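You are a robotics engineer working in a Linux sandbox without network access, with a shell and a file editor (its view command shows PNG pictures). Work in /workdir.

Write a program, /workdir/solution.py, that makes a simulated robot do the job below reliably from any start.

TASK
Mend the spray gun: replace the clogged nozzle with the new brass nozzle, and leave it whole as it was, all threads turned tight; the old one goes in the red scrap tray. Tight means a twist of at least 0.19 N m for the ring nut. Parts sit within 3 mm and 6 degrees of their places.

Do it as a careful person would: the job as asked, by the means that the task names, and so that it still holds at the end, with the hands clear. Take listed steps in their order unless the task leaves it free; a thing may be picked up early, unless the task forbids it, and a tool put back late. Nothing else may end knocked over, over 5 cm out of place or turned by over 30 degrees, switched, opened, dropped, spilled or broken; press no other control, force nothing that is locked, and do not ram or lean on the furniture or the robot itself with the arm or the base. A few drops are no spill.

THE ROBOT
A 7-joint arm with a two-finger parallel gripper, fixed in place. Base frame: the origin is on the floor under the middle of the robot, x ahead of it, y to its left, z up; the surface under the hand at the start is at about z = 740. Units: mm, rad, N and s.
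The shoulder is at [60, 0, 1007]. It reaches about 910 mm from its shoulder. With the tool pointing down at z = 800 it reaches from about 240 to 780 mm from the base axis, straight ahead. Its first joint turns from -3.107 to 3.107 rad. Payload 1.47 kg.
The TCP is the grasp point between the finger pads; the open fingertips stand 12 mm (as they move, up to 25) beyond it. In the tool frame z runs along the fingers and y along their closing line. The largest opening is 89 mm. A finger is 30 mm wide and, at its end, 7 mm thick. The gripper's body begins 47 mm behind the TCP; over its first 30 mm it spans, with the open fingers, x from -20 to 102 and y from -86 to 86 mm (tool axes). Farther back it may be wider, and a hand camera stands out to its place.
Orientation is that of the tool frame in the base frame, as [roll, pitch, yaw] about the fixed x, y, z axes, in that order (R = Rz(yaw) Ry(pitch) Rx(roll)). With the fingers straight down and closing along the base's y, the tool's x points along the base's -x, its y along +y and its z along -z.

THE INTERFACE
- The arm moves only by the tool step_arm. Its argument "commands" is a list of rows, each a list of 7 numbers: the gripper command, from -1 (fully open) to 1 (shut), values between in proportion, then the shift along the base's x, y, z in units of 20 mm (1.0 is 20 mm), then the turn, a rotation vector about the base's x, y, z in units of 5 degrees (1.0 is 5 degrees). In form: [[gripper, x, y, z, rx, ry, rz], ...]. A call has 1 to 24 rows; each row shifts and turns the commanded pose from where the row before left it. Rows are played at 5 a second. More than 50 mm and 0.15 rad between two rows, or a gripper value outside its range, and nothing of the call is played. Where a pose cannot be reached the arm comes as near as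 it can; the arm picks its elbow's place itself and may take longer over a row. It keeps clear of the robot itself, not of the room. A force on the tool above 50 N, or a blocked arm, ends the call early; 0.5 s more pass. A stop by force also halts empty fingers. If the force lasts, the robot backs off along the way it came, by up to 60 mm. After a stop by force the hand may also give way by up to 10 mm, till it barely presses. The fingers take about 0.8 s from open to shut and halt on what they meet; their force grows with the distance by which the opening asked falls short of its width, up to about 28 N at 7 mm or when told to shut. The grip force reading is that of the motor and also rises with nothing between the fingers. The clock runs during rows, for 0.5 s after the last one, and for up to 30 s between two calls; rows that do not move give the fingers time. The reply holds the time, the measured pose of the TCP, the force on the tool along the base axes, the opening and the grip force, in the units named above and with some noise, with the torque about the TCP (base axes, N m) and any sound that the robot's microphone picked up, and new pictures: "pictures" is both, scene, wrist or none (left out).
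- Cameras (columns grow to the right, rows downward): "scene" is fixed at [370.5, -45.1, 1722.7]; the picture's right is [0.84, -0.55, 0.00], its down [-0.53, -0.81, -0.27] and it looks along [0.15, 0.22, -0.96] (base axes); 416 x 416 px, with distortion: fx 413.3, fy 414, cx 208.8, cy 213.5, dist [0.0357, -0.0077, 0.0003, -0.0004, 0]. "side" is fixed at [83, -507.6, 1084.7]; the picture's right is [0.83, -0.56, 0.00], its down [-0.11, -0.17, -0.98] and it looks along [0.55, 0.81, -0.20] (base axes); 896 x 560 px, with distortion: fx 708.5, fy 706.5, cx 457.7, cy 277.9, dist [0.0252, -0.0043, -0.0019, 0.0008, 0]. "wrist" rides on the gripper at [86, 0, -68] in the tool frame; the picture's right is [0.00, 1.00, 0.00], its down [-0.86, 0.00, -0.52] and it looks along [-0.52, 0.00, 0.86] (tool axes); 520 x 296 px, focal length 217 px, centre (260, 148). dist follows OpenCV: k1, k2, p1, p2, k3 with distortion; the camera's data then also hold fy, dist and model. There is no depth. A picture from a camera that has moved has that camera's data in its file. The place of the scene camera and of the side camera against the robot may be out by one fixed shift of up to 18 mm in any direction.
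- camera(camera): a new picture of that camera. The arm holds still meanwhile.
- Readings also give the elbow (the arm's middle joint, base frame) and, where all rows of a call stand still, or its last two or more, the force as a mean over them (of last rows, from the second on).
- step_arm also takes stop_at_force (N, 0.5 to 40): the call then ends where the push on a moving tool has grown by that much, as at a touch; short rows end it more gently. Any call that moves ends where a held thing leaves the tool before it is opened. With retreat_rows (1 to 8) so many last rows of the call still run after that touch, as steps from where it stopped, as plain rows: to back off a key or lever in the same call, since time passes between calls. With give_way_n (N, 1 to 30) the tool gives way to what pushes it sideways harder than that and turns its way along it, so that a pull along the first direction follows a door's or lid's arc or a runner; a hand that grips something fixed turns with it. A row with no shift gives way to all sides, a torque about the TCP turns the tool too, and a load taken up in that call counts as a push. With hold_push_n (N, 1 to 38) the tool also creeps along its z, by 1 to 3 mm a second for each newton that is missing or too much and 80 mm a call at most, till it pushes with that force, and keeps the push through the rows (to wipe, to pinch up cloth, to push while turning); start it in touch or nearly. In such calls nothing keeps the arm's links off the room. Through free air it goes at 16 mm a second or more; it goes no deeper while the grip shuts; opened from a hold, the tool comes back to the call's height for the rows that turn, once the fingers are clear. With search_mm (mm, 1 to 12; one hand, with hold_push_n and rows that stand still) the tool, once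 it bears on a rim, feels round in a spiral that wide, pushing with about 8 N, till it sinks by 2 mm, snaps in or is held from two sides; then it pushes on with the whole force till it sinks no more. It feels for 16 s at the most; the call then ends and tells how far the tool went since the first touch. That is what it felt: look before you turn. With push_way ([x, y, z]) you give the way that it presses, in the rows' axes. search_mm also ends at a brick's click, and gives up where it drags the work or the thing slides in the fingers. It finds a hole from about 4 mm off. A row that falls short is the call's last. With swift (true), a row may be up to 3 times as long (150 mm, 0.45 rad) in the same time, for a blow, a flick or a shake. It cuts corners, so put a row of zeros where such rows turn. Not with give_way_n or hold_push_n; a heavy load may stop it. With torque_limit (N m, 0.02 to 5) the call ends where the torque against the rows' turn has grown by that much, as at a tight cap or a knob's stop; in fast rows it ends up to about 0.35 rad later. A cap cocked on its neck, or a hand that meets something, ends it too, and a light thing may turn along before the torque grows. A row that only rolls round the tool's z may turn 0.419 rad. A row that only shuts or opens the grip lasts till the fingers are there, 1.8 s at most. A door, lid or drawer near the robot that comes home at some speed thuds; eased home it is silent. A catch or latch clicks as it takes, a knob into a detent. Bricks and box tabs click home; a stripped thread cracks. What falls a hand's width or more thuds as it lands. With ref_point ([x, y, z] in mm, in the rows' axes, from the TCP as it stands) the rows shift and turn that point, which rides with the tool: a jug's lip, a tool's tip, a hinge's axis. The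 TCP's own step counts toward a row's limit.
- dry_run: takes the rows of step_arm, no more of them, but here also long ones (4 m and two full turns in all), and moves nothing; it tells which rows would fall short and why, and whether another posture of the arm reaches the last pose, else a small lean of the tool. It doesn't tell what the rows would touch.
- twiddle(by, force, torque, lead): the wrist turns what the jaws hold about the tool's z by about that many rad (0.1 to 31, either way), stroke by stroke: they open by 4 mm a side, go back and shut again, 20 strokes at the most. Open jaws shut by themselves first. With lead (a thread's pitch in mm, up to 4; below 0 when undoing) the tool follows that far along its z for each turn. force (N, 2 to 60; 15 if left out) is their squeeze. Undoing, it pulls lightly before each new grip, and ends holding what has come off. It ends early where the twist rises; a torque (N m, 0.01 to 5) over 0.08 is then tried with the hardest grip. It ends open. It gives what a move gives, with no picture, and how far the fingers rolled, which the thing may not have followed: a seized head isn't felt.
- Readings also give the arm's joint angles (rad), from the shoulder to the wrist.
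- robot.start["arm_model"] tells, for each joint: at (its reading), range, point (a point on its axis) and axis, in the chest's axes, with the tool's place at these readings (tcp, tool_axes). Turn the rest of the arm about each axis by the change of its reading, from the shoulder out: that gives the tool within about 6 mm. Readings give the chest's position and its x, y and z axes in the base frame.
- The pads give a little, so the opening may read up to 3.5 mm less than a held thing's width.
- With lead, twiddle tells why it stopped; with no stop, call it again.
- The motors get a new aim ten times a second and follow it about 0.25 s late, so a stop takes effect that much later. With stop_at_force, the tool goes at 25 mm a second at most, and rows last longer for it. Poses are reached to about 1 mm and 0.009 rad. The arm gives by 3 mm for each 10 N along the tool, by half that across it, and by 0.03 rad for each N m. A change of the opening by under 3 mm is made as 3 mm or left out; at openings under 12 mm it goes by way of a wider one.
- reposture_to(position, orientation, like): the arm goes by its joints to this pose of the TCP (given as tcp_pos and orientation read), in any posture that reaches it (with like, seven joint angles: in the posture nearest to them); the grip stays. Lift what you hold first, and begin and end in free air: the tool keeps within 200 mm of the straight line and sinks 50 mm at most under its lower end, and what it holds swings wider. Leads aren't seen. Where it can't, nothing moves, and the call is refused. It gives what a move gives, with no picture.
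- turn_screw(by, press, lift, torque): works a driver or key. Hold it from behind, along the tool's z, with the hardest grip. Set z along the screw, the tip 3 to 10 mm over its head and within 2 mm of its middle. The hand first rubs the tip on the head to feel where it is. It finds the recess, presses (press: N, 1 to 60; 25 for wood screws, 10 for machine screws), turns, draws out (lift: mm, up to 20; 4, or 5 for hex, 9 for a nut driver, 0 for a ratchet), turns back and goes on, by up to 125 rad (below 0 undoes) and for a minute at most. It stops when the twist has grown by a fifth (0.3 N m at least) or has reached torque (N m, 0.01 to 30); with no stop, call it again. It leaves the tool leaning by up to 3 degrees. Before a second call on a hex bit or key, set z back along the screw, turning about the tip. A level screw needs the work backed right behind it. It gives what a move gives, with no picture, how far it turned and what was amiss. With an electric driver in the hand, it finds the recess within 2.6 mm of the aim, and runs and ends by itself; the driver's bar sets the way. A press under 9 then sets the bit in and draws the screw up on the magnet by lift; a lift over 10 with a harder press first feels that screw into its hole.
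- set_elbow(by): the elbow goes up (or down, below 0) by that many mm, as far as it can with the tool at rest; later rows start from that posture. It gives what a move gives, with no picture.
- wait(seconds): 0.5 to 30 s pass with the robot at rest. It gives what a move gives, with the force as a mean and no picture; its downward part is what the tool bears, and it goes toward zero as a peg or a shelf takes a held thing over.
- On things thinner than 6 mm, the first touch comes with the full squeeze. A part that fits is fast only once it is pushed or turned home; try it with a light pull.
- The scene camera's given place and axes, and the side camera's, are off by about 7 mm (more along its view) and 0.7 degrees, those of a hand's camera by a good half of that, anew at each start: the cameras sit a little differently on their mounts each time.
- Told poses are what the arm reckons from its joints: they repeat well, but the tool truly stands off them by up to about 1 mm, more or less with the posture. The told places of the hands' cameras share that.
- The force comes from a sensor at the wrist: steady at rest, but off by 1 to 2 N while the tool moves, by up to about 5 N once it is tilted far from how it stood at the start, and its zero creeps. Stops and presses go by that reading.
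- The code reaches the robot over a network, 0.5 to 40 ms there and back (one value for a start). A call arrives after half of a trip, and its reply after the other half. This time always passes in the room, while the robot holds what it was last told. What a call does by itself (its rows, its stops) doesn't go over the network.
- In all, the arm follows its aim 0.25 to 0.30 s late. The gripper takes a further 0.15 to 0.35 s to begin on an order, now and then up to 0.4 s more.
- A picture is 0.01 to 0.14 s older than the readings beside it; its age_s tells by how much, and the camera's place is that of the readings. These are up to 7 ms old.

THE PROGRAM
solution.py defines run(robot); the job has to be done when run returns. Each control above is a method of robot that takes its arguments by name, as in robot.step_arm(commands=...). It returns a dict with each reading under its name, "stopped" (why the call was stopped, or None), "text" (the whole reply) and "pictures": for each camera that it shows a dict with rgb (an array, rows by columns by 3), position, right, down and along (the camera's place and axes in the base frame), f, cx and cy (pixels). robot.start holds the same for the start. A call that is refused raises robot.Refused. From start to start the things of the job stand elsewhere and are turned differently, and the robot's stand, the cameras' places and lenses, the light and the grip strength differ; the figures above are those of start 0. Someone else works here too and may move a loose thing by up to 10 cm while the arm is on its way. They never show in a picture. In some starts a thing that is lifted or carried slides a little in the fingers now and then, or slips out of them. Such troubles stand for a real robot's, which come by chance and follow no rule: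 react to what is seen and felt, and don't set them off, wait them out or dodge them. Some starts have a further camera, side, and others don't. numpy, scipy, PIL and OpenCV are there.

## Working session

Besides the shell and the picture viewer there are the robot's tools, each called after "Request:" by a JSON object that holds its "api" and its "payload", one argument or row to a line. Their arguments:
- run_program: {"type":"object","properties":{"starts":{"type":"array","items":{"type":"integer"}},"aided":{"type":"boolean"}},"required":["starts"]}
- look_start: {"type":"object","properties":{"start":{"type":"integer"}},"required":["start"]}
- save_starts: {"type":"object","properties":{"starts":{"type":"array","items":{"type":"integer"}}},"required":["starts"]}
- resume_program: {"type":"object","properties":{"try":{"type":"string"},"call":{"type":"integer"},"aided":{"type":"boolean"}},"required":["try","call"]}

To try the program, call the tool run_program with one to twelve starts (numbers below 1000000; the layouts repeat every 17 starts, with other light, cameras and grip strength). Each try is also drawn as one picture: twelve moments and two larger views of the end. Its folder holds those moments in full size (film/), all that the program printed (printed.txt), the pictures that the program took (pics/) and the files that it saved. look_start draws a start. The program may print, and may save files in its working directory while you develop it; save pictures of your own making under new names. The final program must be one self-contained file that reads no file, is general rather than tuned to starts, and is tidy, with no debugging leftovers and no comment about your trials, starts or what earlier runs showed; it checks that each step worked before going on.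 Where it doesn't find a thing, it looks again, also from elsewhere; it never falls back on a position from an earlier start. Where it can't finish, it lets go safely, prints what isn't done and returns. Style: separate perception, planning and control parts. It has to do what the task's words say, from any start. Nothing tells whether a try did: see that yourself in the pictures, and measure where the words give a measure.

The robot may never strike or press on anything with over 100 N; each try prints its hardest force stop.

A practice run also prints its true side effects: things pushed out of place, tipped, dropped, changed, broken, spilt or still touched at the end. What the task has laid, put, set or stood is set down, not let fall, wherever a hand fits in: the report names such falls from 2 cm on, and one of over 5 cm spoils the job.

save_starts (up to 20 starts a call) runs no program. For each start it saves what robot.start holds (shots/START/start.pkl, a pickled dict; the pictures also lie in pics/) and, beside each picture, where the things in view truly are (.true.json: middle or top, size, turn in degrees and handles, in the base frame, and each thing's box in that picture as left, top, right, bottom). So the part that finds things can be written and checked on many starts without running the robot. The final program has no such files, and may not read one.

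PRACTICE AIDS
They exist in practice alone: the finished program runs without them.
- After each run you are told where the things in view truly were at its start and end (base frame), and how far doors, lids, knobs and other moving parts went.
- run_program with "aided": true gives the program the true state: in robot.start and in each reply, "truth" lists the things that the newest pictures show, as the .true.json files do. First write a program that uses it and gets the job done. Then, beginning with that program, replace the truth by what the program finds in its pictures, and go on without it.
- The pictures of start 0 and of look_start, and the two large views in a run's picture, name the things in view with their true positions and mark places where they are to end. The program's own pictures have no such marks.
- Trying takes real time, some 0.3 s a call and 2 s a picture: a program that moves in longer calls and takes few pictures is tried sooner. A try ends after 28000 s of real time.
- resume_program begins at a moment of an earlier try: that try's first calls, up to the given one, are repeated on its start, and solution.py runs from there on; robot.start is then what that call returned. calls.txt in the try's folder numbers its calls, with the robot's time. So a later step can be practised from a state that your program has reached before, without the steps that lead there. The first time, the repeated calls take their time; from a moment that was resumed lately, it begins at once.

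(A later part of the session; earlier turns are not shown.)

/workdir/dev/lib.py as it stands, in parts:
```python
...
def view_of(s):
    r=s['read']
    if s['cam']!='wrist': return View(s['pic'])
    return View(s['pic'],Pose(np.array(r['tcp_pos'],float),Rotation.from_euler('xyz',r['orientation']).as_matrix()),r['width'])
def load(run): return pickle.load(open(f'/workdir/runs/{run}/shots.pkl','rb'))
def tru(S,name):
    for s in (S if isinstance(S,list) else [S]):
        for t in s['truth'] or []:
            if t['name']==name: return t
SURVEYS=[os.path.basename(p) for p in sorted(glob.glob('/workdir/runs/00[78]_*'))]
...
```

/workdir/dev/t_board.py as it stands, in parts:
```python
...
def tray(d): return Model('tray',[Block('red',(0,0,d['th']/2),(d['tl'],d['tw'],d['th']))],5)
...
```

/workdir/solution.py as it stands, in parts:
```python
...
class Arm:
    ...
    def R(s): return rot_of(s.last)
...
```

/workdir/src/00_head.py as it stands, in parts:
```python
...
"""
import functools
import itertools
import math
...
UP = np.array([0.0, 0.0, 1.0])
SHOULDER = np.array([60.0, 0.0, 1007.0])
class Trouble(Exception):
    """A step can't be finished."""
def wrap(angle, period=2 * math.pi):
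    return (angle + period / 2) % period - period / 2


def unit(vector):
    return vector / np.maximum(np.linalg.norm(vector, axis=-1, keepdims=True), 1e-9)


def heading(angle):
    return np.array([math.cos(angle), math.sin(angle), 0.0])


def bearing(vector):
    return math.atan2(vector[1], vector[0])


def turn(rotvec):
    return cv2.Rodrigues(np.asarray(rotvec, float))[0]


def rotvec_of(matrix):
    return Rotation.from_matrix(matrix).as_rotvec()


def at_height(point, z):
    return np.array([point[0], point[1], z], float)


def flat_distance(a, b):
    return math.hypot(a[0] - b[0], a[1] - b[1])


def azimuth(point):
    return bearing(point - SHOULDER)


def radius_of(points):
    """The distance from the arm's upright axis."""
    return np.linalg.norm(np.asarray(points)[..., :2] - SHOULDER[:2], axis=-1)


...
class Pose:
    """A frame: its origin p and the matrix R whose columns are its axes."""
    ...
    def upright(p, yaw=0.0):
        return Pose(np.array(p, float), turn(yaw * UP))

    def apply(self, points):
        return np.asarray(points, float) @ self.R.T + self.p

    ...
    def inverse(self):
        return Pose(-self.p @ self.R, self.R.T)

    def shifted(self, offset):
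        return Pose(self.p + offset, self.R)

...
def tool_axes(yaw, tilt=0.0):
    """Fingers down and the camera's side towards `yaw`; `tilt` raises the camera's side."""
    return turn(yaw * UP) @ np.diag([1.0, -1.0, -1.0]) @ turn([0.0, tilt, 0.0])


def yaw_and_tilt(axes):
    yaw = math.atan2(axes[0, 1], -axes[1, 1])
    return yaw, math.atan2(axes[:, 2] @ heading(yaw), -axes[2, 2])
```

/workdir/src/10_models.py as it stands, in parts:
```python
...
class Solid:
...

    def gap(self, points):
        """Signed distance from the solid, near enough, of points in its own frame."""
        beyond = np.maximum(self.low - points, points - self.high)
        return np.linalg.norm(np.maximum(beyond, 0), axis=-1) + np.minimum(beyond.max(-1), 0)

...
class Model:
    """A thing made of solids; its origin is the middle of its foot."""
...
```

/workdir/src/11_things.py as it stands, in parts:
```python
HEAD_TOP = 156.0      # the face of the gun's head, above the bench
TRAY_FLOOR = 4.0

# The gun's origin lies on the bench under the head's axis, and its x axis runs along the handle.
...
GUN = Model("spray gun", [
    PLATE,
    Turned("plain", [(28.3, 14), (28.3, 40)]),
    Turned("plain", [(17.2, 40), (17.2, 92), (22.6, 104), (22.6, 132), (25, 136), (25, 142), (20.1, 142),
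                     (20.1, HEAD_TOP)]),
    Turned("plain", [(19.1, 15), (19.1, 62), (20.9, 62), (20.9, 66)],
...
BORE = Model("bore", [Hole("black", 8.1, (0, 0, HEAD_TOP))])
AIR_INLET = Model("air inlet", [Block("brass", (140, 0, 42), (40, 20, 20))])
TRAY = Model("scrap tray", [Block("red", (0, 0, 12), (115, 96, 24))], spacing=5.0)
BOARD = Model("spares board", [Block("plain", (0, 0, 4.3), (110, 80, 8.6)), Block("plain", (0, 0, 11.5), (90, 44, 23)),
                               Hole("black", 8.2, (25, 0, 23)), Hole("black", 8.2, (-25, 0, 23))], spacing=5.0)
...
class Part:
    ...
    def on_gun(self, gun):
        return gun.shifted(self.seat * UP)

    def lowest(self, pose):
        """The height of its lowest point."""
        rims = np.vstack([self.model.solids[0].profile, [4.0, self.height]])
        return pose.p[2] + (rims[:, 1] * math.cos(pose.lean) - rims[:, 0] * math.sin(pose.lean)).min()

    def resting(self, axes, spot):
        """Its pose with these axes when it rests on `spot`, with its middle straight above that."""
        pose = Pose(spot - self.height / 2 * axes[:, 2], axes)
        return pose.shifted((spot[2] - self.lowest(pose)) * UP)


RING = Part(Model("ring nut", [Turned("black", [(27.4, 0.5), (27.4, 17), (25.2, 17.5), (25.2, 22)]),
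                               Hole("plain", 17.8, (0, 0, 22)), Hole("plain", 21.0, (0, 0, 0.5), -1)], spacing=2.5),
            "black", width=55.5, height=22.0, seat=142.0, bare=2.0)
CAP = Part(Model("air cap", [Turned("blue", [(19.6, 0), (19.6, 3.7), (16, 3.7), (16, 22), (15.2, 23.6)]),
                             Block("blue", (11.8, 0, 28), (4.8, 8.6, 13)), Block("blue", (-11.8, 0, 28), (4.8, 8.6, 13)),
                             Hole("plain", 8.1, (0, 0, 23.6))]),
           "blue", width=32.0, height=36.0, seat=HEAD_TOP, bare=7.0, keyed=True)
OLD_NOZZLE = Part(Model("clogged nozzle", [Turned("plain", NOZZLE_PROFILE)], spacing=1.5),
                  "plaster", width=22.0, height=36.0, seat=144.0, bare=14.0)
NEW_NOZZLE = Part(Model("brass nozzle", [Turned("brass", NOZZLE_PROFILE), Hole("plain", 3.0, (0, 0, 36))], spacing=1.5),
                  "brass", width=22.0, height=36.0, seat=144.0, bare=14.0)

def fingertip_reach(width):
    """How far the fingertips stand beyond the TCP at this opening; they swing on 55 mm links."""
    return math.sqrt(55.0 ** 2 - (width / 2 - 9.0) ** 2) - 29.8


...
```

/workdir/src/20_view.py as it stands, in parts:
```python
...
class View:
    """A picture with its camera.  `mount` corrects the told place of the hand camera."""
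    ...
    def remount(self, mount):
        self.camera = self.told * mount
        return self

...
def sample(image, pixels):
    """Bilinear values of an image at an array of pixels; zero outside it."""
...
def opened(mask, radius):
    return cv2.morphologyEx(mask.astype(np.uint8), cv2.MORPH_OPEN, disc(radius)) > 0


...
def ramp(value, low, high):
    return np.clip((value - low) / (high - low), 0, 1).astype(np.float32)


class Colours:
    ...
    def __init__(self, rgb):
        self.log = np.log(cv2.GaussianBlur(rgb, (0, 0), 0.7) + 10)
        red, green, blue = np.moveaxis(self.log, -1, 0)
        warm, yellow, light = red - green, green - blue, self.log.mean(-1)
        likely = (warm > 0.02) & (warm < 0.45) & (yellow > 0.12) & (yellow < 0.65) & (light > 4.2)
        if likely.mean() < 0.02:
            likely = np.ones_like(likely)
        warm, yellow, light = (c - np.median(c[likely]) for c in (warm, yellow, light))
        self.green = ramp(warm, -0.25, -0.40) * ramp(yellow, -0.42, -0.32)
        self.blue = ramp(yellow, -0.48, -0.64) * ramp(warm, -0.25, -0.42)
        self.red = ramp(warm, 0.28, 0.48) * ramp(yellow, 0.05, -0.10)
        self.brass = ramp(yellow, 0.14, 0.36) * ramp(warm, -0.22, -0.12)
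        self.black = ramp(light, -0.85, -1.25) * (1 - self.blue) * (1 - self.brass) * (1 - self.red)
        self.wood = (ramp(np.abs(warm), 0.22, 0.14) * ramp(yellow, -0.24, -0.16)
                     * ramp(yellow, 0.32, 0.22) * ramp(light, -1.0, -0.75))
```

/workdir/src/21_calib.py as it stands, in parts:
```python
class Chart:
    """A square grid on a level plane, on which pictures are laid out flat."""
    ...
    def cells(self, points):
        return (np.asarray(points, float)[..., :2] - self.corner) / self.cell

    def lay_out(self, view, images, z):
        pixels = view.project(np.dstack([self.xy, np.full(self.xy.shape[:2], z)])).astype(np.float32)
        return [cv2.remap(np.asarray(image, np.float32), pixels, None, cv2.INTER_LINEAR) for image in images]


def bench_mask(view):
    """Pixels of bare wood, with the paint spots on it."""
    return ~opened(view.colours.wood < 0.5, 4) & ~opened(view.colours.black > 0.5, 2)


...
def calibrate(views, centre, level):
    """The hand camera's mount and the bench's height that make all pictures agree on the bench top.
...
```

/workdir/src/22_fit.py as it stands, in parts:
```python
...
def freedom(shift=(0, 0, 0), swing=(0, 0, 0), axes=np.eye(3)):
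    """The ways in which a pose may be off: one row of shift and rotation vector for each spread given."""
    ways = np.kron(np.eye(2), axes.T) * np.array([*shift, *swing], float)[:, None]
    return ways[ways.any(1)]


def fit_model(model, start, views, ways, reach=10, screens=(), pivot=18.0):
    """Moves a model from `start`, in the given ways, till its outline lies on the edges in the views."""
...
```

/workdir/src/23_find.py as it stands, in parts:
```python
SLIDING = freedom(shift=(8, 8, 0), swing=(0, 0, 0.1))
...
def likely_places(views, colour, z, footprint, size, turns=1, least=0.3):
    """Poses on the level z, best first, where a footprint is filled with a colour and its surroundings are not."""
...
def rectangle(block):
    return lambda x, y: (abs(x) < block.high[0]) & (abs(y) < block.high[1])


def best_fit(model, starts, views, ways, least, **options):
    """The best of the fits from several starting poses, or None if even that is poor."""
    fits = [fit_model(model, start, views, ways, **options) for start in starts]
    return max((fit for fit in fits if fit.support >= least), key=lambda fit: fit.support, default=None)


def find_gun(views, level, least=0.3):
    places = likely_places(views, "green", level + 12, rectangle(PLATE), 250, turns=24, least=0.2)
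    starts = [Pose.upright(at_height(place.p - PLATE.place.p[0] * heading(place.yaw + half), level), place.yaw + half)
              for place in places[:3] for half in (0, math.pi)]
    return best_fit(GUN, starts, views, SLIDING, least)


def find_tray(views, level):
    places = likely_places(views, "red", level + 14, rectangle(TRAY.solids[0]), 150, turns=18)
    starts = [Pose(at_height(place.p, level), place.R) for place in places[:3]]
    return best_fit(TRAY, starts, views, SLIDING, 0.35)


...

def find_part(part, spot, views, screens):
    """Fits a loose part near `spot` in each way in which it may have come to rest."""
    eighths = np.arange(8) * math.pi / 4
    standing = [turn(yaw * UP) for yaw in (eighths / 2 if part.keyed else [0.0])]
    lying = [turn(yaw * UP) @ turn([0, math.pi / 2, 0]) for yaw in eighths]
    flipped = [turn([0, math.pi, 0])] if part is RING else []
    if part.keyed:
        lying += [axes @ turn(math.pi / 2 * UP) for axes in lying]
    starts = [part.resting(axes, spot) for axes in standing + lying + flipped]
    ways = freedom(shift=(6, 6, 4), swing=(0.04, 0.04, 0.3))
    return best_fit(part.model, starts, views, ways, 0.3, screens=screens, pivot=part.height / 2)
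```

View /tmp/a.png

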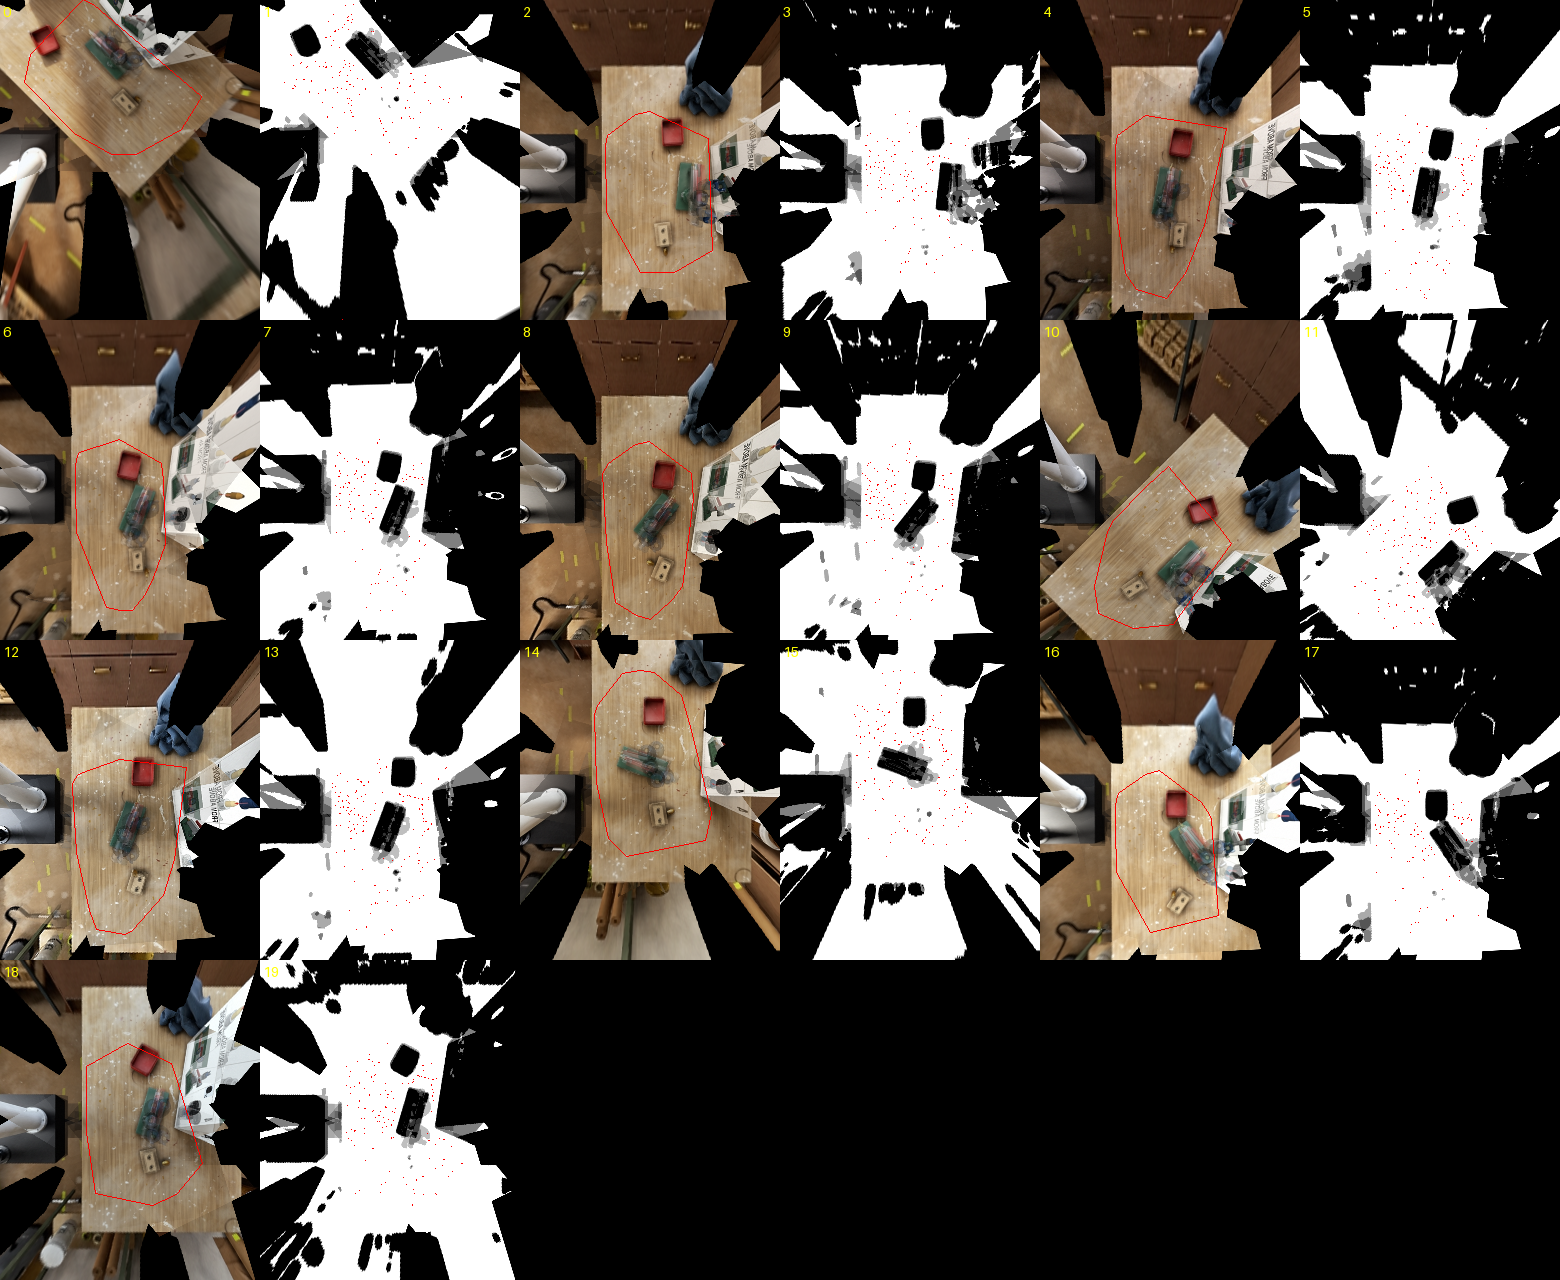

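```bash
cd /workdir && python - <<'EOF'
p='src/23_find.py'; s=open(p).read()
a=s.index('def find_tray'); b=s.index('def find_part')
s=s[:a]+'''def find_tray(views, bench):
    places = likely_places(views, "red", bench.level + 14, rectangle(TRAY.solids[0]), 150, turns=18)
    return best_fit(TRAY, bench.keep(places, 100)[:3], views, SLIDING, 0.35)


def find_board(views, bench):
    """The spares board has the bench's colour, so it is found by its two holes."""
    places = likely_places(views, "black", bench.level + 23, lambda x, y: np.hypot(abs(x) - 25, y) < 7, 66, turns=24)
    return best_fit(BOARD, bench.keep(places, 60)[:6], views, SLIDING, 0.38, reach=6)


def part_spots(part, views, bench):
    """Spots on the bench, likeliest first, where there is something of a part's colour and size."""
    radius = 0.42 * part.width
    places = likely_places(views, part.colour, bench.level + 14, lambda x, y: np.hypot(x, y) < radius, 2.4 * radius)
    return sorted((place.p for place in bench.keep(places, 70)), key=lambda spot: bench.inside(spot) < 0)


'''+s[b:]
open(p,'w').write(s)
p='src/21_calib.py'; s=open(p).read()
s=s.replace('''    def lay_out(self, view, images, z):''','''    def depth(self, mask):
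        """How far each cell lies inside a mask; below zero outside it."""
        mask = np.pad(mask, 1)
        depth = ndimage.distance_transform_edt(mask) - ndimage.distance_transform_edt(~mask)
        return (depth[1:-1, 1:-1] * self.cell).astype(np.float32)

    def value(self, layer, points):
        return sample(layer, np.clip(self.cells(points), 0, self.count - 1))

    def lay_out(self, view, images, z):''')
s+='''class Bench:
    """The bench top: its height, the part of it that has been seen, and the bare wood on that."""

    def __init__(self):
        self.level = BENCH_GUESS
        self.chart = Chart(SHOULDER + (330, 0, 0), 1600, 5.0)
        self.proven = np.zeros((0, 3))
        self.top = self.wood = np.zeros((self.chart.count,) * 2, bool)
        self.top_depth = None

    def extend(self, views, points):
        """Takes in more pictures, and points that lie on the bench."""
        self.proven = np.vstack([self.proven, points])
        hull = cv2.convexHull(self.chart.cells(self.proven).round().astype(np.int32))
        self.top = cv2.fillConvexPoly(np.zeros(self.top.shape, np.uint8), hull, 1) > 0
        self.top_depth = self.chart.depth(self.top)
        layers = np.array([self.chart.lay_out(view, [bench_mask(view) & view.clear, view.clear], self.level)
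                           for view in views]).sum(0)
        self.wood = self.wood | (layers[0] > 0.55 * np.maximum(layers[1], 1))

    def inside(self, points):
        return self.chart.value(self.top_depth, points)

    def keep(self, places, margin):
        """The places that are on the bench or within `margin` of it, brought down to its level."""
        return [Pose(at_height(place.p, self.level), place.R) for place in places if self.inside(place.p) > -margin]


'''
open(p,'w').write(s)
p='src/11_things.py'; s=open(p).read()
s=s.replace('''HEAD_TOP = 156.0      # the face of the gun's head, above the bench
TRAY_FLOOR = 4.0
''','''BENCH_GUESS = 740.0   # the bench's height until it is measured
HEAD_TOP = 156.0      # the face of the gun's head, above the bench
TRAY_FLOOR = 4.0
PITCH = 3.0           # of the ring nut's right-hand thread
''')
open(p,'w').write(s)
p='src/20_view.py'; s=open(p).read()
s=s.replace('''        self.wood = (''','''        self.plaster = ramp(yellow, -0.06, -0.14) * ramp(yellow, -0.45, -0.35) * ramp(light, -0.8, -0.5)
        self.wood = (''')
open(p,'w').write(s)
EOF
cat > src/30_plan.py <<'EOF'
# ============================================================================
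# Planning
# ============================================================================

ROLL_LIMIT = 2.25     # of the camera's side, from the outward direction
HOVER = 50.0          # the hand looks from this far above a grasp
HEAD_HOVER = 222.0    # the TCP's height above the bench when it is over the gun's head
OPENING = 14.0        # how much wider than a part the jaws open


def roll_of(tool):
    return wrap(yaw_and_tilt(tool.R)[0] - azimuth(tool.p))


def hand_at(point, roll, tilt=0.0):
    return Pose(np.array(point, float), tool_axes(azimuth(point) + roll, tilt))


def overreach(tool):
    """By how much a pose lies beyond the arm's reach, judged by the place of the wrist."""
    wrist = tool.p - 247 * tool.axis - SHOULDER
    return math.hypot(math.hypot(*wrist[:2]) - 76 * max(-tool.axis[2], 0), wrist[2]) - 645


def within_reach(tool):
    """The pose, drawn in towards the robot as far as the arm's reach asks."""
    while overreach(tool) > -2:
        tool = tool.shifted(-heading(azimuth(tool.p)))
    return tool


def line_of_poses(start, start_roll, goal, step, swing):
    """Poses along a straight line; the hand turns the way round that its wrist allows."""
    sweep = azimuth(goal.p) + roll_of(goal) - azimuth(start.p) - start_roll
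    rest = rotvec_of(turn(-sweep * UP) @ goal.R @ start.R.T)
    count = math.ceil(max(np.linalg.norm(goal.p - start.p) / step, (abs(sweep) + np.linalg.norm(rest)) / swing, 1))
    return [Pose(start.p + share * (goal.p - start.p), turn(share * sweep * UP) @ turn(share * rest) @ start.R)
            for share in np.arange(1, count + 1) / count]


def survey_poses(centre, level, side):
    """Five views of the bench around `centre`, from different places and with the hand turned differently."""
    out = azimuth(centre)
    middle = at_height(SHOULDER + np.clip(radius_of(centre) - 50, 380, 520) * heading(out), level + 330)
    return [hand_at(middle + side * aside * heading(out + math.pi / 2), side * roll, math.radians(tilt))
            for aside, roll, tilt in ((80, 2.25, 20), (0, 1.2, -10), (0, 0, 25), (0, -1.2, -10), (-80, -2.25, 20))]


@functools.lru_cache(maxsize=None)
def hand_points(width):
    """Points on the outside of the hand and wrist (tool frame), and the room that each should have."""
    tip = fingertip_reach(width)
    finger = [(x, side * (width / 2 + out), tip - back) for x in np.linspace(-15, 15, 7) for side in (-1, 1)
              for out, back in ((0, 0), (4, 0), (8, 0), (13, 15), (20, 30), (34, 42))]
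    body = [(x, y, -47) for x in np.linspace(-20, 102, 6) for y in np.linspace(-86, 86, 7)]
    body += [(x, y, z) for x in (-62, -20, 20, 60, 102) for y in (-60, -20, 20, 60) for z in (-90, -130)]
    body += [55 * heading(angle) + z * UP for angle in np.arange(8) * math.pi / 4 for z in (-170, -210, -250, -290)]
    return np.array(finger + body, float), np.array([0.0] * len(finger) + [8.0] * len(body))


class Site:
    """What stands where on the bench, and the choice of grasps, free spots and routes among it."""

    def __init__(self):
        self.bench = Bench()
        self.gun = self.tray = self.board = None
        self.mounted = [OLD_NOZZLE, CAP, RING]
        self.loose = {}
        self.open_depth = None

    @property
    def level(self):
        return self.bench.level

    def things(self, without=None):
        """Models and poses of everything known."""
        things = [(GUN, self.gun), (AIR_INLET, self.gun), (TRAY, self.tray), (BOARD, self.board)]
        things += [(part.model, part.on_gun(self.gun)) for part in self.mounted if part is not without]
        things += [(part.model, pose) for part, pose in self.loose.items() if part is not without]
        return [(model, pose) for model, pose in things if pose is not None]

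    def gap(self, points, without=None):
        return np.min([model.gap(pose, points) for model, pose in self.things(without)], axis=0)

    def map_open_bench(self):
        """Marks the bench that is free of unknown things, such as the leaflet."""
        bench = self.bench
        known = self.gap(np.dstack([bench.chart.xy, np.full(bench.top.shape, self.level + 10)])) < 45
        self.open_depth = bench.chart.depth(~opened(~(bench.top & bench.wood | known), 4))

    def room(self, tool, width, without=None, load=None):
        """The hand's least distance from known things, and how far it reaches out over the unknown."""
        points, margins = hand_points(round(width))
        points = tool.apply(points)
        gap = (self.gap(points, without) - margins).min()
        if load is not None:
            part, in_hand = load
            gap = min(gap, self.gap(part.middle(tool * in_hand)[None])[0] - math.hypot(part.width, part.height) / 2)
        height = points[:, 2] - self.level
        beyond = -self.bench.chart.value(self.open_depth, points) - 0.3 * height
        return gap, beyond[height < 290].max(initial=0.0)

    def merit(self, tool, width, without, roll):
        """Higher for a hand pose with more room, and with less turning from `roll`."""
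        gap, overhang = self.room(tool, width, without)
        if gap < 0.5 or abs(roll_of(tool)) > ROLL_LIMIT or overreach(tool) > 5:
            return -math.inf
        return 2 * min(gap, 5) + min(gap, 15) - 0.25 * overhang - abs(roll_of(tool) - roll)

    def best(self, tools, width, without, roll):
        merits = [self.merit(tool, width, without, roll) for tool in tools]
        return tools[int(np.argmax(merits))] if max(merits, default=-math.inf) > -math.inf else None

    def grasp(self, part, pose, roll):
        """The pose from above in which to take a loose part, and the opening on the way to it."""
        middle = part.middle(pose)
        if is_lying(pose):
            tips = max(middle[2] - 9, part.lowest(pose) + 2)
            tools = [Pose(at_height(middle, tips + fingertip_reach(part.width)), tool_axes(bearing(pose.axis) + half))
                     for half in (0, math.pi)]
        else:
            axis = pose.axis * np.sign(pose.axis[2]) if LEAN_SEEN < pose.lean < math.pi - LEAN_SEEN else UP
            lean = turn(np.cross(UP, axis))
            tools = [Pose(middle + (part.hold + higher - part.height / 2) * axis, lean @ tool_axes(yaw))
                     for higher in (0, 2) for yaw in np.arange(36) * math.pi / 18]
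        for extra in (OPENING, OPENING / 2):
            tool = self.best(tools, part.width + extra, part, roll)
            if tool is not None:
                return tool, part.width + extra
        return None, None

    def free_spots(self, near, clear):
        """Spots on the bench, nearest first, with bare wood for `clear` all round them."""
        chart = self.bench.chart
        spots = np.dstack([chart.xy, np.full(chart.xy.shape[:2], self.level)])[::4, ::4].reshape(-1, 3)
        spots = spots[(radius_of(spots) > 340) & (radius_of(spots) < 630) & (self.bench.inside(spots) > clear)]
        spots = spots[(chart.value(self.open_depth, spots) > clear) & (self.gap(spots + 10 * UP) > clear)]
        return spots[np.argsort(np.linalg.norm(spots - near, axis=1))]

    def set_downs(self, part, in_hand, axes, spot, turns=18):
        """Hand poses, turned all ways about the vertical, that rest a held part with these axes on a spot."""
        return [part.resting(turn(yaw * UP) @ axes, spot) * in_hand.inverse()
                for yaw in np.arange(turns) * 2 * math.pi / turns]

    def parking(self, part, in_hand, axes, near, roll):
        """The hand pose that sets a held part down on a free spot, with room to take it up again."""
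        for clear in (85, 65, 45):
            for spot in self.free_spots(near, clear)[:40]:
                tool = self.best(self.set_downs(part, in_hand, axes, spot, 12), part.width + OPENING, part, roll)
                if tool is not None and self.room(tool, part.width + OPENING, part)[0] > clear / 5:
                    return tool
        raise Trouble(f"there is no free spot for the {part.name}")

    def route(self, start, start_roll, goal, width, load):
        """Up, across and down again, no higher than the things on the way ask for."""
        ceiling = max(self.level + 275, start.p[2], goal.p[2])
        for height in np.append(np.arange(max(start.p[2], goal.p[2]), ceiling, 25), ceiling):
            first, second = (within_reach(Pose(at_height(end.p, height), end.R)) for end in (start, goal))
            rooms = np.array([self.room(tool, width, load=load)
                              for tool in line_of_poses(first, start_roll, second, 30, 0.35)])
            if rooms[:, 0].min() > 12 and rooms[:, 1].max() < 25:
                break
        return [first, second, goal]


LEAN_SEEN = math.radians(3.5)    # a smaller lean is within the error of the pictures


def is_lying(pose):
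    return abs(pose.axis[2]) < 0.7


def is_upright(pose):
    return pose.axis[2] >= 0.7


def righted(axes):
    """The axes after the shortest turn that brings their z upright."""
    return turn(unit(np.cross(axes[:, 2], UP)) * math.acos(np.clip(axes[2, 2], -1, 1))) @ axes


EOF
cat > src/40_arm.py <<'EOF'
# ============================================================================
# Control
# ============================================================================

class Arm:
    """Moves the hand through absolute poses, and keeps the latest readings."""

    def __init__(self, robot):
        self.robot = robot
        self.jaws = -1.0
        self.mount = Pose.upright((0, 0, 0))
        self.read(robot.start)
        self.aim = self.tool

    def read(self, reply):
        self.reply = reply
        axes = Rotation.from_euler("xyz", reply["orientation"]).as_matrix()
        self.tool = Pose(np.array(reply["tcp_pos"], float), axes)
        self.push = reply["force"][2]
        self.twist = reply["moment"][2]
        self.width = reply["width"]

    @property
    def roll(self):
        """The hand's turn from the outward direction, counted on past half a turn as the wrist is."""
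        wrist = -self.reply["joint angles"][6]
        return wrist + wrap(roll_of(self.aim) - wrist)

    def rows(self, poses):
        return [[self.jaws, *((new.p - old.p) / 20).tolist(), *(np.degrees(rotvec_of(new.R @ old.R.T)) / 5).tolist()]
                for old, new in zip([self.aim, *poses], poses)]

    def play(self, poses, **options):
        """Goes through the poses, one row each.  Returns whether it got through without a stop."""
        for first in range(0, len(poses), 24):
            batch = poses[first:first + 24]
            self.read(self.robot.step_arm(commands=self.rows(batch), **options))
            if self.reply["stopped"]:
                self.aim = self.tool
                return False
            self.aim = batch[-1]
        return True

    def path(self, goals, step=32.0):
        poses, roll = [self.aim], self.roll
        for goal in goals:
            poses += line_of_poses(poses[-1], roll, goal, step, 0.14)
            roll = roll_of(goal)
        return poses[1:]

    def move(self, *goals, step=32.0, **options):
        return self.play(self.path(goals, step), **options)

    def feel(self, goal, force=3.0):
        """Moves slowly till the goal or a touch.  Returns whether it touched."""
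        return not self.move(goal, step=3.0, stop_at_force=force)

    def trim(self, goal, point=(0, 0, 0)):
        """Takes out what friction leaves of the sideways error of a point that rides with the tool."""
        for _ in range(4):
            error = at_height(goal.apply(point) - self.tool.apply(point), 0)
            if np.linalg.norm(error) < 0.25 or not self.play([self.aim.shifted(0.8 * error)]):
                break
            self.aim = goal

    def spin(self, angle, rise=0.0, rate=0.4, **options):
        """Turns the hand about the vertical, anticlockwise from above."""
        count = math.ceil(abs(angle) / rate)
        return self.play([Pose(self.aim.p + share * rise * UP, turn(share * angle * UP) @ self.aim.R)
                          for share in np.arange(1, count + 1) / count], **options)

    def open(self, width):
        jaws = float(np.clip(1 - 2 * width / 89, -1, 1))
        if jaws != self.jaws:
            self.jaws = jaws
            self.play([self.aim])

    def shut(self):
        self.open(0)

    def holds(self, part):
        return self.jaws == 1 and abs(self.width - part.width) < 0.12 * part.width + 2

    def rest(self):
        """Stands still, for steady readings."""
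        self.play([self.aim] * 2)

    def look(self):
        self.play([self.aim], pictures="wrist")
        return View(self.reply["pictures"]["wrist"], self.tool, self.width).remount(self.mount)

    def overview(self):
        return View(self.robot.camera(camera="scene")["pictures"]["scene"])

    def raise_elbow(self):
        self.read(self.robot.set_elbow(by=150))
        self.aim = self.tool


EOF
cat > src/50_job.py <<'EOF'
# ============================================================================
# The job
# ============================================================================

TRIES = 6
STROKE = 4.0          # the turn of one stroke on the ring nut
TIGHT = 0.28          # the twist that the ring nut is given


class Mishap(Exception):
    """A step went wrong in a way that can be put right."""


class Job:
    def __init__(self, robot):
        self.arm = Arm(robot)
        self.site = Site()
        self.load = None       # the part in the jaws, and its pose in the tool frame
        self.hints = {}        # for parts that aren't placed exactly: spots to look at first

    # -- getting about ---------------------------------------------------------

    def travel(self, goal):
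        route = self.site.route(self.arm.aim, self.arm.roll, goal, self.arm.width, self.load)
        arrived = self.arm.move(*route)
        self.check_hold()
        if not arrived or np.linalg.norm(self.arm.tool.p - goal.p) > 12:
            raise Mishap(f"the hand didn't get to its place ({self.arm.reply['stopped']})")

    def rise(self, by=HOVER):
        self.arm.move(within_reach(self.arm.aim.shifted(by * UP)), step=15)

    def check_hold(self):
        if self.load and not self.arm.holds(self.load[0]):
            part, self.load = self.load[0], None
            self.hints[part] = [at_height(self.arm.tool.p, self.site.level)]
            raise Mishap(f"the {part.name} has slipped out")

    # -- finding things --------------------------------------------------------

    def survey(self, centre):
        """Pictures of the bench around `centre`, taken from high above everything on it."""
        arm, views = self.arm, []
        top = self.site.level + 330
        arm.move(within_reach(Pose(at_height(arm.aim.p, max(arm.aim.p[2], top)), arm.aim.R)))
        for pose in survey_poses(centre, self.site.level, math.copysign(1, arm.roll)):
            arm.move(pose)
            views.append(arm.look())
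        return views

    def survey_centres(self, first):
        """Where to survey: around `first`, then to its left and right, and further round."""
        return [SHOULDER + radius_of(first) * heading(np.clip(azimuth(first) + aside, -1.4, 1.4))
                for aside in (0, 0.45, -0.45, 0.9, -0.9)]

    def get_bearings(self):
        """Calibrates the hand camera, maps the bench, and finds the gun and the tray."""
        arm, site = self.arm, self.site
        arm.raise_elbow()
        sightings = [find_gun([view], site.level) for view in (arm.look(), arm.overview())]
        sighting = max(filter(None, sightings), key=lambda fit: fit.support, default=None)
        centres = self.survey_centres(sighting.pose.p if sighting else arm.tool.p)
        for centre in centres:
            views = self.survey(centre)
            try:
                mount, level, points = calibrate(views, centre, site.level)
            except Trouble as trouble:
                print(f"{trouble}; looking from elsewhere")
                continue
            arm.mount, site.bench.level = mount, level
            site.bench.extend(views, points)
            fits = find_gun(views, level), find_tray(views, site.bench), find_board(views, site.bench)
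            site.gun, site.tray, site.board = (fit.pose if fit else old for fit, old
                                               in zip(fits, (site.gun, site.tray, site.board)))
            if site.gun and site.tray:
                site.map_open_bench()
                self.hints[NEW_NOZZLE] = self.unexplained(part_spots(NEW_NOZZLE, views, site.bench), NEW_NOZZLE)[:3]
                return
        raise Trouble("the spray gun and the scrap tray weren't both found")

    def unexplained(self, spots, part):
        """Leaves out the spots where something else is known to show a part's colour."""
        others = [(AIR_INLET, self.site.gun, 35, 42), (GUN, self.site.gun, 1, 30)]
        others += [(other.model, pose, 5, 12) for other, pose in self.site.loose.items() if other is not part]
        return [spot for spot in spots
                if all(model.gap(pose, spot + height * UP) > least for model, pose, least, height in others)]

    def look_at_gun(self, roll, point=None):
        """Brings the hand over the gun's head and measures where the gun stands.  Returns the picture."""
        arm, site = self.arm, self.site
        for _ in range(TRIES):
            self.travel(within_reach(hand_at(site.gun.p + HEAD_HOVER * UP, roll)))
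            view = arm.look()
            self.check_hold()
            screens = [(self.load[0].model, arm.tool * self.load[1])] if self.load else []
            fit = fit_model(gun_with(site.mounted), site.gun, [view], SLIDING, reach=6, screens=screens)
            print("gun", fit.pose.p - site.gun.p, round(fit.support, 2))
            if fit.support < 0.36:
                self.search_gun(view)
            else:
                moved, site.gun = flat_distance(fit.pose.p, site.gun.p), fit.pose
                if moved < 4:
                    return view
        raise Trouble("the spray gun doesn't stay where it is seen")

    def search_gun(self, view):
        print("the spray gun isn't where it was; looking for it")
        centres = iter(self.survey_centres(self.site.gun.p))
        fit = find_gun([view], self.site.level)
        while fit is None:
            centre = next(centres, None)
            if centre is None:
                raise Trouble("the spray gun can't be found")
            fit = find_gun(self.survey(centre), self.site.level)
        self.site.gun = fit.pose

    def examine(self, part, spot):
        """Looks closely at a spot from two sides.  Returns the part's pose if it lies there or near by."""
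        arm, site = self.arm, self.site
        for _ in range(3):
            first = np.clip(arm.roll, -1.9, 1.9)
            tools = [within_reach(hand_at(spot + height * UP, roll)) for height in (105, 150, 230, 290)
                     for roll in (first, first - math.copysign(1.7, first))]
            pair = next((pair for pair in zip(tools[::2], tools[1::2])
                         if all(site.room(tool, arm.width)[0] > 10 and site.room(tool, arm.width)[1] < 40
                                for tool in pair)), tools[-2:])
            views = []
            for tool in pair:
                self.travel(tool)
                views.append(arm.look())
            spots = [s for s in self.unexplained(part_spots(part, views, site.bench), part) if flat_distance(s, spot) < 170]
            screens = [thing for thing in site.things(part) if thing[0] is not TRAY]
            fits = [find_part(part, s, views, screens) for s in spots[:3]]
            fit = max(filter(None, fits), key=lambda fit: fit.support, default=None)
            print("examine", part.name, spot, spots[:3], [f and round(f.support, 2) for f in fits])
            if fit is None:
                return None
            if flat_distance(part.middle(fit.pose), spot) < 35 or overreach(pair[0]) > -5:
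                board = find_board(views, site.bench)
                site.board = board.pose if board else site.board
                return fit.pose
            spot = at_height(part.middle(fit.pose), site.level)
        return None

    def locate(self, part):
        """Finds a loose part: first at the spots hinted at, then by surveys of the bench."""
        site = self.site
        site.loose.pop(part, None)
        hints = self.hints.pop(part, [])

        def spots():
            yield from hints
            for centre in self.survey_centres(hints[0] if hints else site.gun.p):
                yield from self.unexplained(part_spots(part, self.survey(centre), site.bench), part)[:4]

        for spot in spots():
            pose = self.examine(part, spot)
            if pose is not None:
                site.loose[part] = pose
                print("located", part.name, part.middle(pose), round(math.degrees(pose.lean), 1))
                return
        raise Trouble(f"the {part.name} can't be found")

    # -- taking and setting down -----------------------------------------------

    def grip(self, part, pose, tool):
        """Goes in to a grasp, shuts the jaws and checks that the part is between them."""
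        arm = self.arm
        start = arm.aim
        arm.move(tool.shifted(-32 * tool.axis), step=15)
        arm.trim(arm.aim)
        if arm.feel(tool, force=4.0) and np.linalg.norm(arm.tool.p - tool.p) > 2.5:
            arm.move(start, step=10)
            raise Mishap(f"the fingers met something on the way to the {part.name}")
        in_hand = arm.tool.inverse() * pose
        arm.shut()
        if not arm.holds(part):
            arm.open(part.width + OPENING)
            arm.move(start, step=10)
            raise Mishap(f"the jaws didn't shut on the {part.name}")
        self.load = part, in_hand.shifted([0, -part.middle(in_hand)[1], 0])

    def pick_loose(self, part):
        arm, site = self.arm, self.site
        for _ in range(TRIES):
            if part not in site.loose:
                self.locate(part)
            pose = site.loose[part]
            tool, opening = site.grasp(part, pose, arm.roll)
            if tool is None:
                raise Trouble(f"there is no room to take the {part.name}")
            arm.open(opening)
            self.travel(within_reach(tool.shifted(-HOVER * tool.axis)))
            ways = freedom((4, 4, 0), (0, 0, 0.15 if part.keyed or is_lying(pose) else 0))
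            fit = fit_model(part.model, pose, [arm.look()], ways, reach=8, pivot=part.height / 2)
            shift = part.middle(fit.pose) - part.middle(pose)
            print("pick", part.name, shift, round(fit.support, 2), round(roll_of(tool), 2), site.room(tool, opening, part))
            if fit.support > 0.35 and np.linalg.norm(shift) < 4:
                del site.loose[part]
                self.hints[part] = [at_height(pose.p, site.level)]
                self.grip(part, fit.pose, tool.shifted(shift))
                self.rise()
                return
            del site.loose[part]
            self.hints[part] = [at_height(pose.p, site.level)]
        raise Trouble(f"the {part.name} doesn't stay where it is seen")

    def pick_from_gun(self, part):
        arm, site = self.arm, self.site
        roll = -STROKE / 2 if part is RING else np.clip(arm.roll, -1.5, 1.5)
        arm.open(part.width + OPENING)
        self.look_at_gun(roll)
        pose = part.on_gun(site.gun)
        self.grip(part, pose, hand_at(pose.p + part.hold * UP, roll))
        if part is RING:
            self.unscrew()
        site.mounted.remove(part)
        above = within_reach(Pose(site.gun.p + HEAD_HOVER * UP, arm.aim.R))
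        snagged = arm.feel(above, force=8.0)
        self.check_hold()
        if snagged:
            raise Trouble(f"the {part.name} is stuck on the gun")

    def measure_hold(self, view=None):
        """Measures how the part sits in the jaws."""
        self.check_hold()
        view = view or self.arm.look()
        part, in_hand = self.load
        ways = freedom((3, 0.4, 2), (0.01, 0.03, 0.1 if part.keyed else 0), view.tool.R)
        fit = fit_model(part.model, view.tool * in_hand, [view], ways, reach=8, pivot=part.height / 2)
        seen = view.tool.inverse() * fit.pose
        print("hold", part.name, part.middle(in_hand), part.middle(seen), np.degrees(rotvec_of(seen.R @ in_hand.R.T)), round(fit.support, 2))
        if fit.support > 0.3:
            self.load = part, seen

    def set_down(self, tool):
        """Lowers the held part till it stands, lets go of it and goes up."""
        arm, part = self.arm, self.load[0]
        arm.move(tool.shifted(18 * UP), step=15)
        self.check_hold()
        touched = arm.feel(tool.shifted(-8 * UP))
        self.check_hold()
        print("set down", part.name, touched, arm.tool.p - tool.p)
        if not touched or arm.tool.p[2] > tool.p[2] + 14:
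            self.rise()
            raise Mishap(f"the {part.name} didn't come to stand where it should")
        self.let_go()

    def let_go(self):
        (part, in_hand), self.load = self.load, None
        pose = self.arm.tool * in_hand
        self.arm.open(part.width + OPENING)
        self.site.loose[part] = pose
        self.hints.pop(part, None)
        self.rise()

    def park(self, part):
        arm, site = self.arm, self.site
        self.measure_hold()
        axes = (arm.tool * self.load[1]).R
        axes = righted(axes) if axes[2, 2] > 0.7 else axes
        tool = site.parking(part, self.load[1], axes, at_height(arm.tool.p, site.level), arm.roll)
        self.travel(tool.shifted(HOVER * UP))
        self.set_down(tool)
        site.loose[part] = part.resting(site.loose[part].R, at_height(part.middle(site.loose[part]), site.level))

    def scrap(self, part):
        """Sets the old nozzle down in the middle of the tray."""
        arm, site = self.arm, self.site
        axes = (arm.tool * self.load[1]).R
        for _ in range(TRIES):
            tools = site.set_downs(part, self.load[1], axes, site.tray.p + TRAY_FLOOR * UP)
            tool = site.best([tool.shifted(HOVER * UP) for tool in tools], part.width + OPENING, part, arm.roll)
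            if tool is None:
                raise Trouble("the scrap tray is out of reach")
            self.travel(within_reach(tool.shifted(25 * UP)))
            fit = find_tray([arm.look()], site.bench)
            print("tray", fit and (fit.pose.p - site.tray.p, fit.support))
            if fit and flat_distance(fit.pose.p, site.tray.p) < 8:
                self.set_down(tool.shifted(fit.pose.p - site.tray.p - HOVER * UP))
                return
            fit = fit or find_tray(self.survey(site.tray.p), site.bench)
            site.tray = fit.pose if fit else site.tray
        raise Trouble("the scrap tray can't be found")

    # -- work on the head ------------------------------------------------------

    def unscrew(self):
        """Undoes the ring nut stroke by stroke, till a light pull lifts it."""
        arm = self.arm
        for _ in range(14):
            arm.spin(STROKE, rise=PITCH * STROKE / (2 * math.pi))
            top = arm.aim
            arm.move(top.shifted(3 * UP), step=1)
            arm.rest()
            print("unscrew", arm.tool.p[2], arm.push - self.tare)
            if arm.push - self.tare > -2.8:
                return
            arm.move(top)
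            arm.open(RING.width + 10)
            arm.spin(-STROKE)
            arm.shut()
        raise Trouble("the ring nut doesn't come off")

    def install(self, part):
        """Sets a held part on the gun's head."""
        arm, site = self.arm, self.site
        self.measure_hold()

        def seated():
            seat = part.on_gun(site.gun)
            tools = [Pose(seat.p, seat.R @ turn(yaw * UP)) * self.load[1].inverse()
                     for yaw in np.arange(72)[::36 if part.keyed else 1] * math.pi / 36]
            return min(tools, key=lambda tool: abs(roll_of(tool) - wanted))

        wanted = STROKE / 2 if part is RING else 0.0 if part.keyed else np.clip(arm.roll, -1.5, 1.5)
        view = self.look_at_gun(roll_of(seated()))
        self.measure_hold(view)
        tool, foot = seated(), self.load[1].p
        clear = {NEW_NOZZLE: 15.0, CAP: 27.0, RING: 53.0}[part]
        arm.move(tool.shifted(clear * UP), step=10)
        arm.trim(arm.aim, foot)
        print("over", tool.apply(foot) - arm.tool.apply(foot))
        touched = arm.feel(tool.shifted(-5 * UP))
        short = arm.tool.p[2] - tool.p[2]
        print("install", part.name, touched, arm.tool.apply(foot) - tool.apply(foot), arm.reply["force"])
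        self.check_hold()
        if short > (15 if part is RING else 4):
            self.rise(20)
            raise Trouble(f"the {part.name} doesn't go on")
        if part is RING:
            self.screw_on()
        self.load = None
        arm.open(part.width + OPENING)
        site.mounted.append(part)
        self.look_at_gun(arm.roll)

    def screw_on(self):
        arm, site = self.arm, self.site
        for _ in range(14):
            arm.aim = hand_at(at_height(site.gun.p, arm.tool.p[2]), arm.roll) if False else arm.aim
            rate = 0.4 if _ < 4 else 0.1
            free = arm.spin(-STROKE, rise=-PITCH * STROKE / (2 * math.pi), rate=rate, torque_limit=0.12)
            print("screw", arm.tool.p[2], arm.push - self.tare, arm.twist, arm.roll)
            if not free:
                break
            arm.open(RING.width + 10)
            arm.spin(STROKE)
            arm.shut()
        for _ in range(12):
            arm.rest()
            print("tight", arm.twist, arm.roll)
            if abs(arm.twist) > TIGHT:
                break
            arm.spin(-0.02)

    # -- the whole -------------------------------------------------------------

    def mend(self):
        self.get_bearings()
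        self.locate(NEW_NOZZLE)
        self.tare = self.arm.push
        for part, put in ((RING, self.park), (CAP, self.park), (OLD_NOZZLE, self.scrap)):
            self.pick_from_gun(part)
            put(part)
        for part in (NEW_NOZZLE, CAP, RING):
            self.pick_loose(part)
            self.install(part)
        self.rise(60)


def run(robot):
    job = Job(robot)
    try:
        job.mend()
    except (Trouble, Mishap) as trouble:
        print("not done:", trouble)
EOF
python - <<'EOF'
p='/workdir/src/11_things.py'; s=open(p).read()
s=s.replace('''def fingertip_reach(width):''','''def gun_with(parts):
    """The gun with these parts on its head."""
    shown = [part for part in parts if part in (CAP, RING) or CAP not in parts]
    solids = [solid.raised(part.seat) for part in shown for solid in part.model.solids]
    return Model(GUN.name, GUN.solids + (solids or BORE.solids), GUN.spacing)


def fingertip_reach(width):''')
open(p,'w').write(s)
p='/workdir/src/10_models.py'; s=open(p).read()
s=s.replace('''    def gap(self, points):
        """Signed distance''','''    def raised(self, by):
        solid = copy.copy(self)
        solid.place = self.place.shifted(by * UP)
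        return solid

    def gap(self, points):
        """Signed distance''')
open(p,'w').write(s)
p='/workdir/src/00_head.py'; s=open(p).read()
s=s.replace('import functools\n','import copy\nimport functools\n')
open(p,'w').write(s)
EOF
cat > dev/harness.py <<'EOF'


# ---- dev harness ----
import pickle as _pk, traceback as _tb, builtins as _bi, time as _time
np.set_printoptions(precision=1, suppress=True, linewidth=200, legacy='1.25')
_LOG = open('log.txt', 'w'); _CALLS = open('moves.txt', 'w'); _REC = []; _N = [0, 0.0]
def print(*a):
    line = f"[{_N[0]} {_N[1]:.0f}s] " + ' '.join(str(x) for x in a)
    _LOG.write(line + '\n'); _LOG.flush(); _CALLS.write('## ' + line + '\n')
class _Proxy:
    def __init__(s, robot): s._r = robot; s.start = robot.start; s.Refused = robot.Refused; _REC.append(('start', {}, dict(robot.start)))
    def __getattr__(s, name):
        def call(**kw):
            r = getattr(s._r, name)(**kw)
            _N[0] += 1; _N[1] = r.get('t', _N[1]); rec = dict(r); _REC.append((name, kw, rec))
            opts = {k: v for k, v in kw.items() if k != 'commands'}
            T = ' | '.join(f"{t['name'][:5]} {t.get('centre')} y{t['yaw']} t{t.get('tilt')}" for t in (r.get('truth') or []) if r.get('pictures') and t['name'][:4] in ('ring', 'air ', 'bras', 'clog'))
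            snd = [l for l in r['text'].split('\n') if 'sound' in l]
            _CALLS.write(f"{_N[0]} {name} n{len(kw.get('commands', []))} {opts} t{r.get('t')} {r.get('tcp_pos')} {r.get('orientation')} F{r.get('force')} M{r.get('moment')} w{r.get('width')} j7 {(r.get('joint angles') or [0]*7)[6]} {(r['stopped'] or '')[:90]} {snd or ''} {T} {r['text'][:300] if name == 'dry_run' else ''}\n"); _CALLS.flush()
            if snd: print('SOUND', snd)
            return r
        return call
_run = run
def run(robot):
    try: _run(_Proxy(robot))
    except BaseException: print(_tb.format_exc()); _bi.print('CRASH')
    finally:
        print('END cpu', round(_time.process_time()))
        _pk.dump(_REC, open('rec.pkl', 'wb'))
EOF
cat > dev/build.sh <<'EOF'
#!/bin/sh
cd /workdir
cat src/*.py > solution.py
[ "$1" = final ] || cat dev/harness.py $1 >> solution.py
python -m py_compile solution.py && wc -l solution.py
EOF
chmod +x dev/build.sh && dev/build.sh && cat > dev/t_plan.py <<'EOF'
from lib import *
C=pickle.load(open('calib5.pkl','rb'))
for run in SURVEYS:
    S=load(run); p,R,z,pts=C[run]; m=Pose(p,R); V=[view_of(s).remount(m) for s in S if s['cam']=='wrist']
    t0=time.time(); site=Site(); site.bench.level=z; site.bench.extend(V[:5],pts)
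    site.gun=find_gun(V[:5],z).pose; site.tray=find_tray(V[:5],site.bench).pose; b=find_board(V[:5],site.bench); site.map_open_bench()
    t=tru(S,'brass nozzle'); J=Job.__new__(Job); J.site=site
    sp=J.unexplained(part_spots(NEW_NOZZLE,V[:5],site.bench),NEW_NOZZLE)
    o=[run,'board',b and round(b.support,2),[(p[:2]-t['centre'][:2]).round() for p in sp[:4]],len(sp)]
    site.board=find_board(V[9:11],site.bench).pose
    sp=J.unexplained(part_spots(NEW_NOZZLE,V[9:11],site.bench),NEW_NOZZLE); f=find_part(NEW_NOZZLE,sp[0],V[9:11],()); site.loose[NEW_NOZZLE]=f.pose
    tool,op=site.grasp(NEW_NOZZLE,f.pose,0); o+=[len(sp),'grasp',tool and (round(roll_of(tool),1),op,np.array(site.room(tool,op,NEW_NOZZLE)),round(tool.p[2]-z))]
    ih=Pose(np.array([0,0,RING.hold]),np.diag([1.,-1,-1])); pk=site.parking(RING,ih,np.eye(3),site.gun.p,2.0); o+=['park',(pk.p-site.gun.p)[:2].round(),round(roll_of(pk),1),round(time.time()-t0,1)]
    print(*o)
EOF
cd dev && python t_plan.py
```

```text
1458 solution.py
007_start1 board 0.46 [array([ 1., -1.]), array([259., 203.]), array([220., 236.])] 3 2 grasp (0.0, 36.0, array([8.17, 0.  ]), 41) park [-107.   94.] 2.0 2.2
007_start11 board None [array([-1., -4.]), array([-334., -607.])] 2 1 grasp (0.8, 36.0, array([13.4,  0. ]), 26) park [-132.  -72.] 1.9 2.0
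008_start0 board 0.56 [array([-1., -2.])] 1 1 grasp (1.0, 36.0, array([8.11, 0.  ]), 41) park [139.   1.] 1.2 2.2
008_start12 board 0.53 [array([1., 6.]), array([-401., -564.])] 2 1 grasp (-0.1, 36.0, array([13.58, 30.15]), 52) park [-128.  -48.] 1.7 2.0
008_start13 board 0.54 [array([5., 1.])] 1 1 grasp (-0.3, 36.0, array([13.98,  0.  ]), 27) park [-112.  -80.] 1.7 2.3
008_start2 board 0.51 [array([0., 1.]), array([  75., -512.])] 2 1 grasp (1.2, 36.0, array([10.76,  0.  ]), 41) park [ -94. -105.] 1.9 2.1
008_start3 board 0.55 [array([3., 7.])] 1 2 grasp (0.4, 36.0, array([10.49,  0.  ]), 52) park [-121.  -70.] 1.8 2.4
008_start5 board 0.55 [array([-1.,  5.])] 1 1 grasp (-0.3, 36.0, array([5.5, 0. ]), 27) park [-107.  108.] 1.7 2.1
008_start6 board 0.49 [array([ 1., -5.])] 1 1 grasp (-0.0, 36.0, array([8.49, 0.  ]), 42) park [-132.   58.] 2.0 2.3
008_start9 board 0.56 [array([4., 1.])] 1 1 grasp (-0.4, 36.0, array([16.98,  0.  ]), 26) park [-127.  -63.] 2.2 2.1
```

```bash
cd /workdir && sed -i 's|axes, at_height(arm.tool.p, site.level), arm.roll)|axes, arm.tool.p - 80 * heading(azimuth(arm.tool.p)), arm.roll)|' src/50_job.py && sed -i 's|np.argsort(np.linalg.norm(spots - near, axis=1))|np.argsort(np.linalg.norm((spots - near)[:, :2], axis=1))|' src/30_plan.py && dev/build.sh && wc -l src/*.py
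```

```text
1458 solution.py
  122 src/00_head.py
  138 src/10_models.py
   94 src/11_things.py
  101 src/20_view.py
  137 src/21_calib.py
  106 src/22_fit.py
   74 src/23_find.py
  181 src/30_plan.py
   99 src/40_arm.py
  377 src/50_job.py
 1429 total
```

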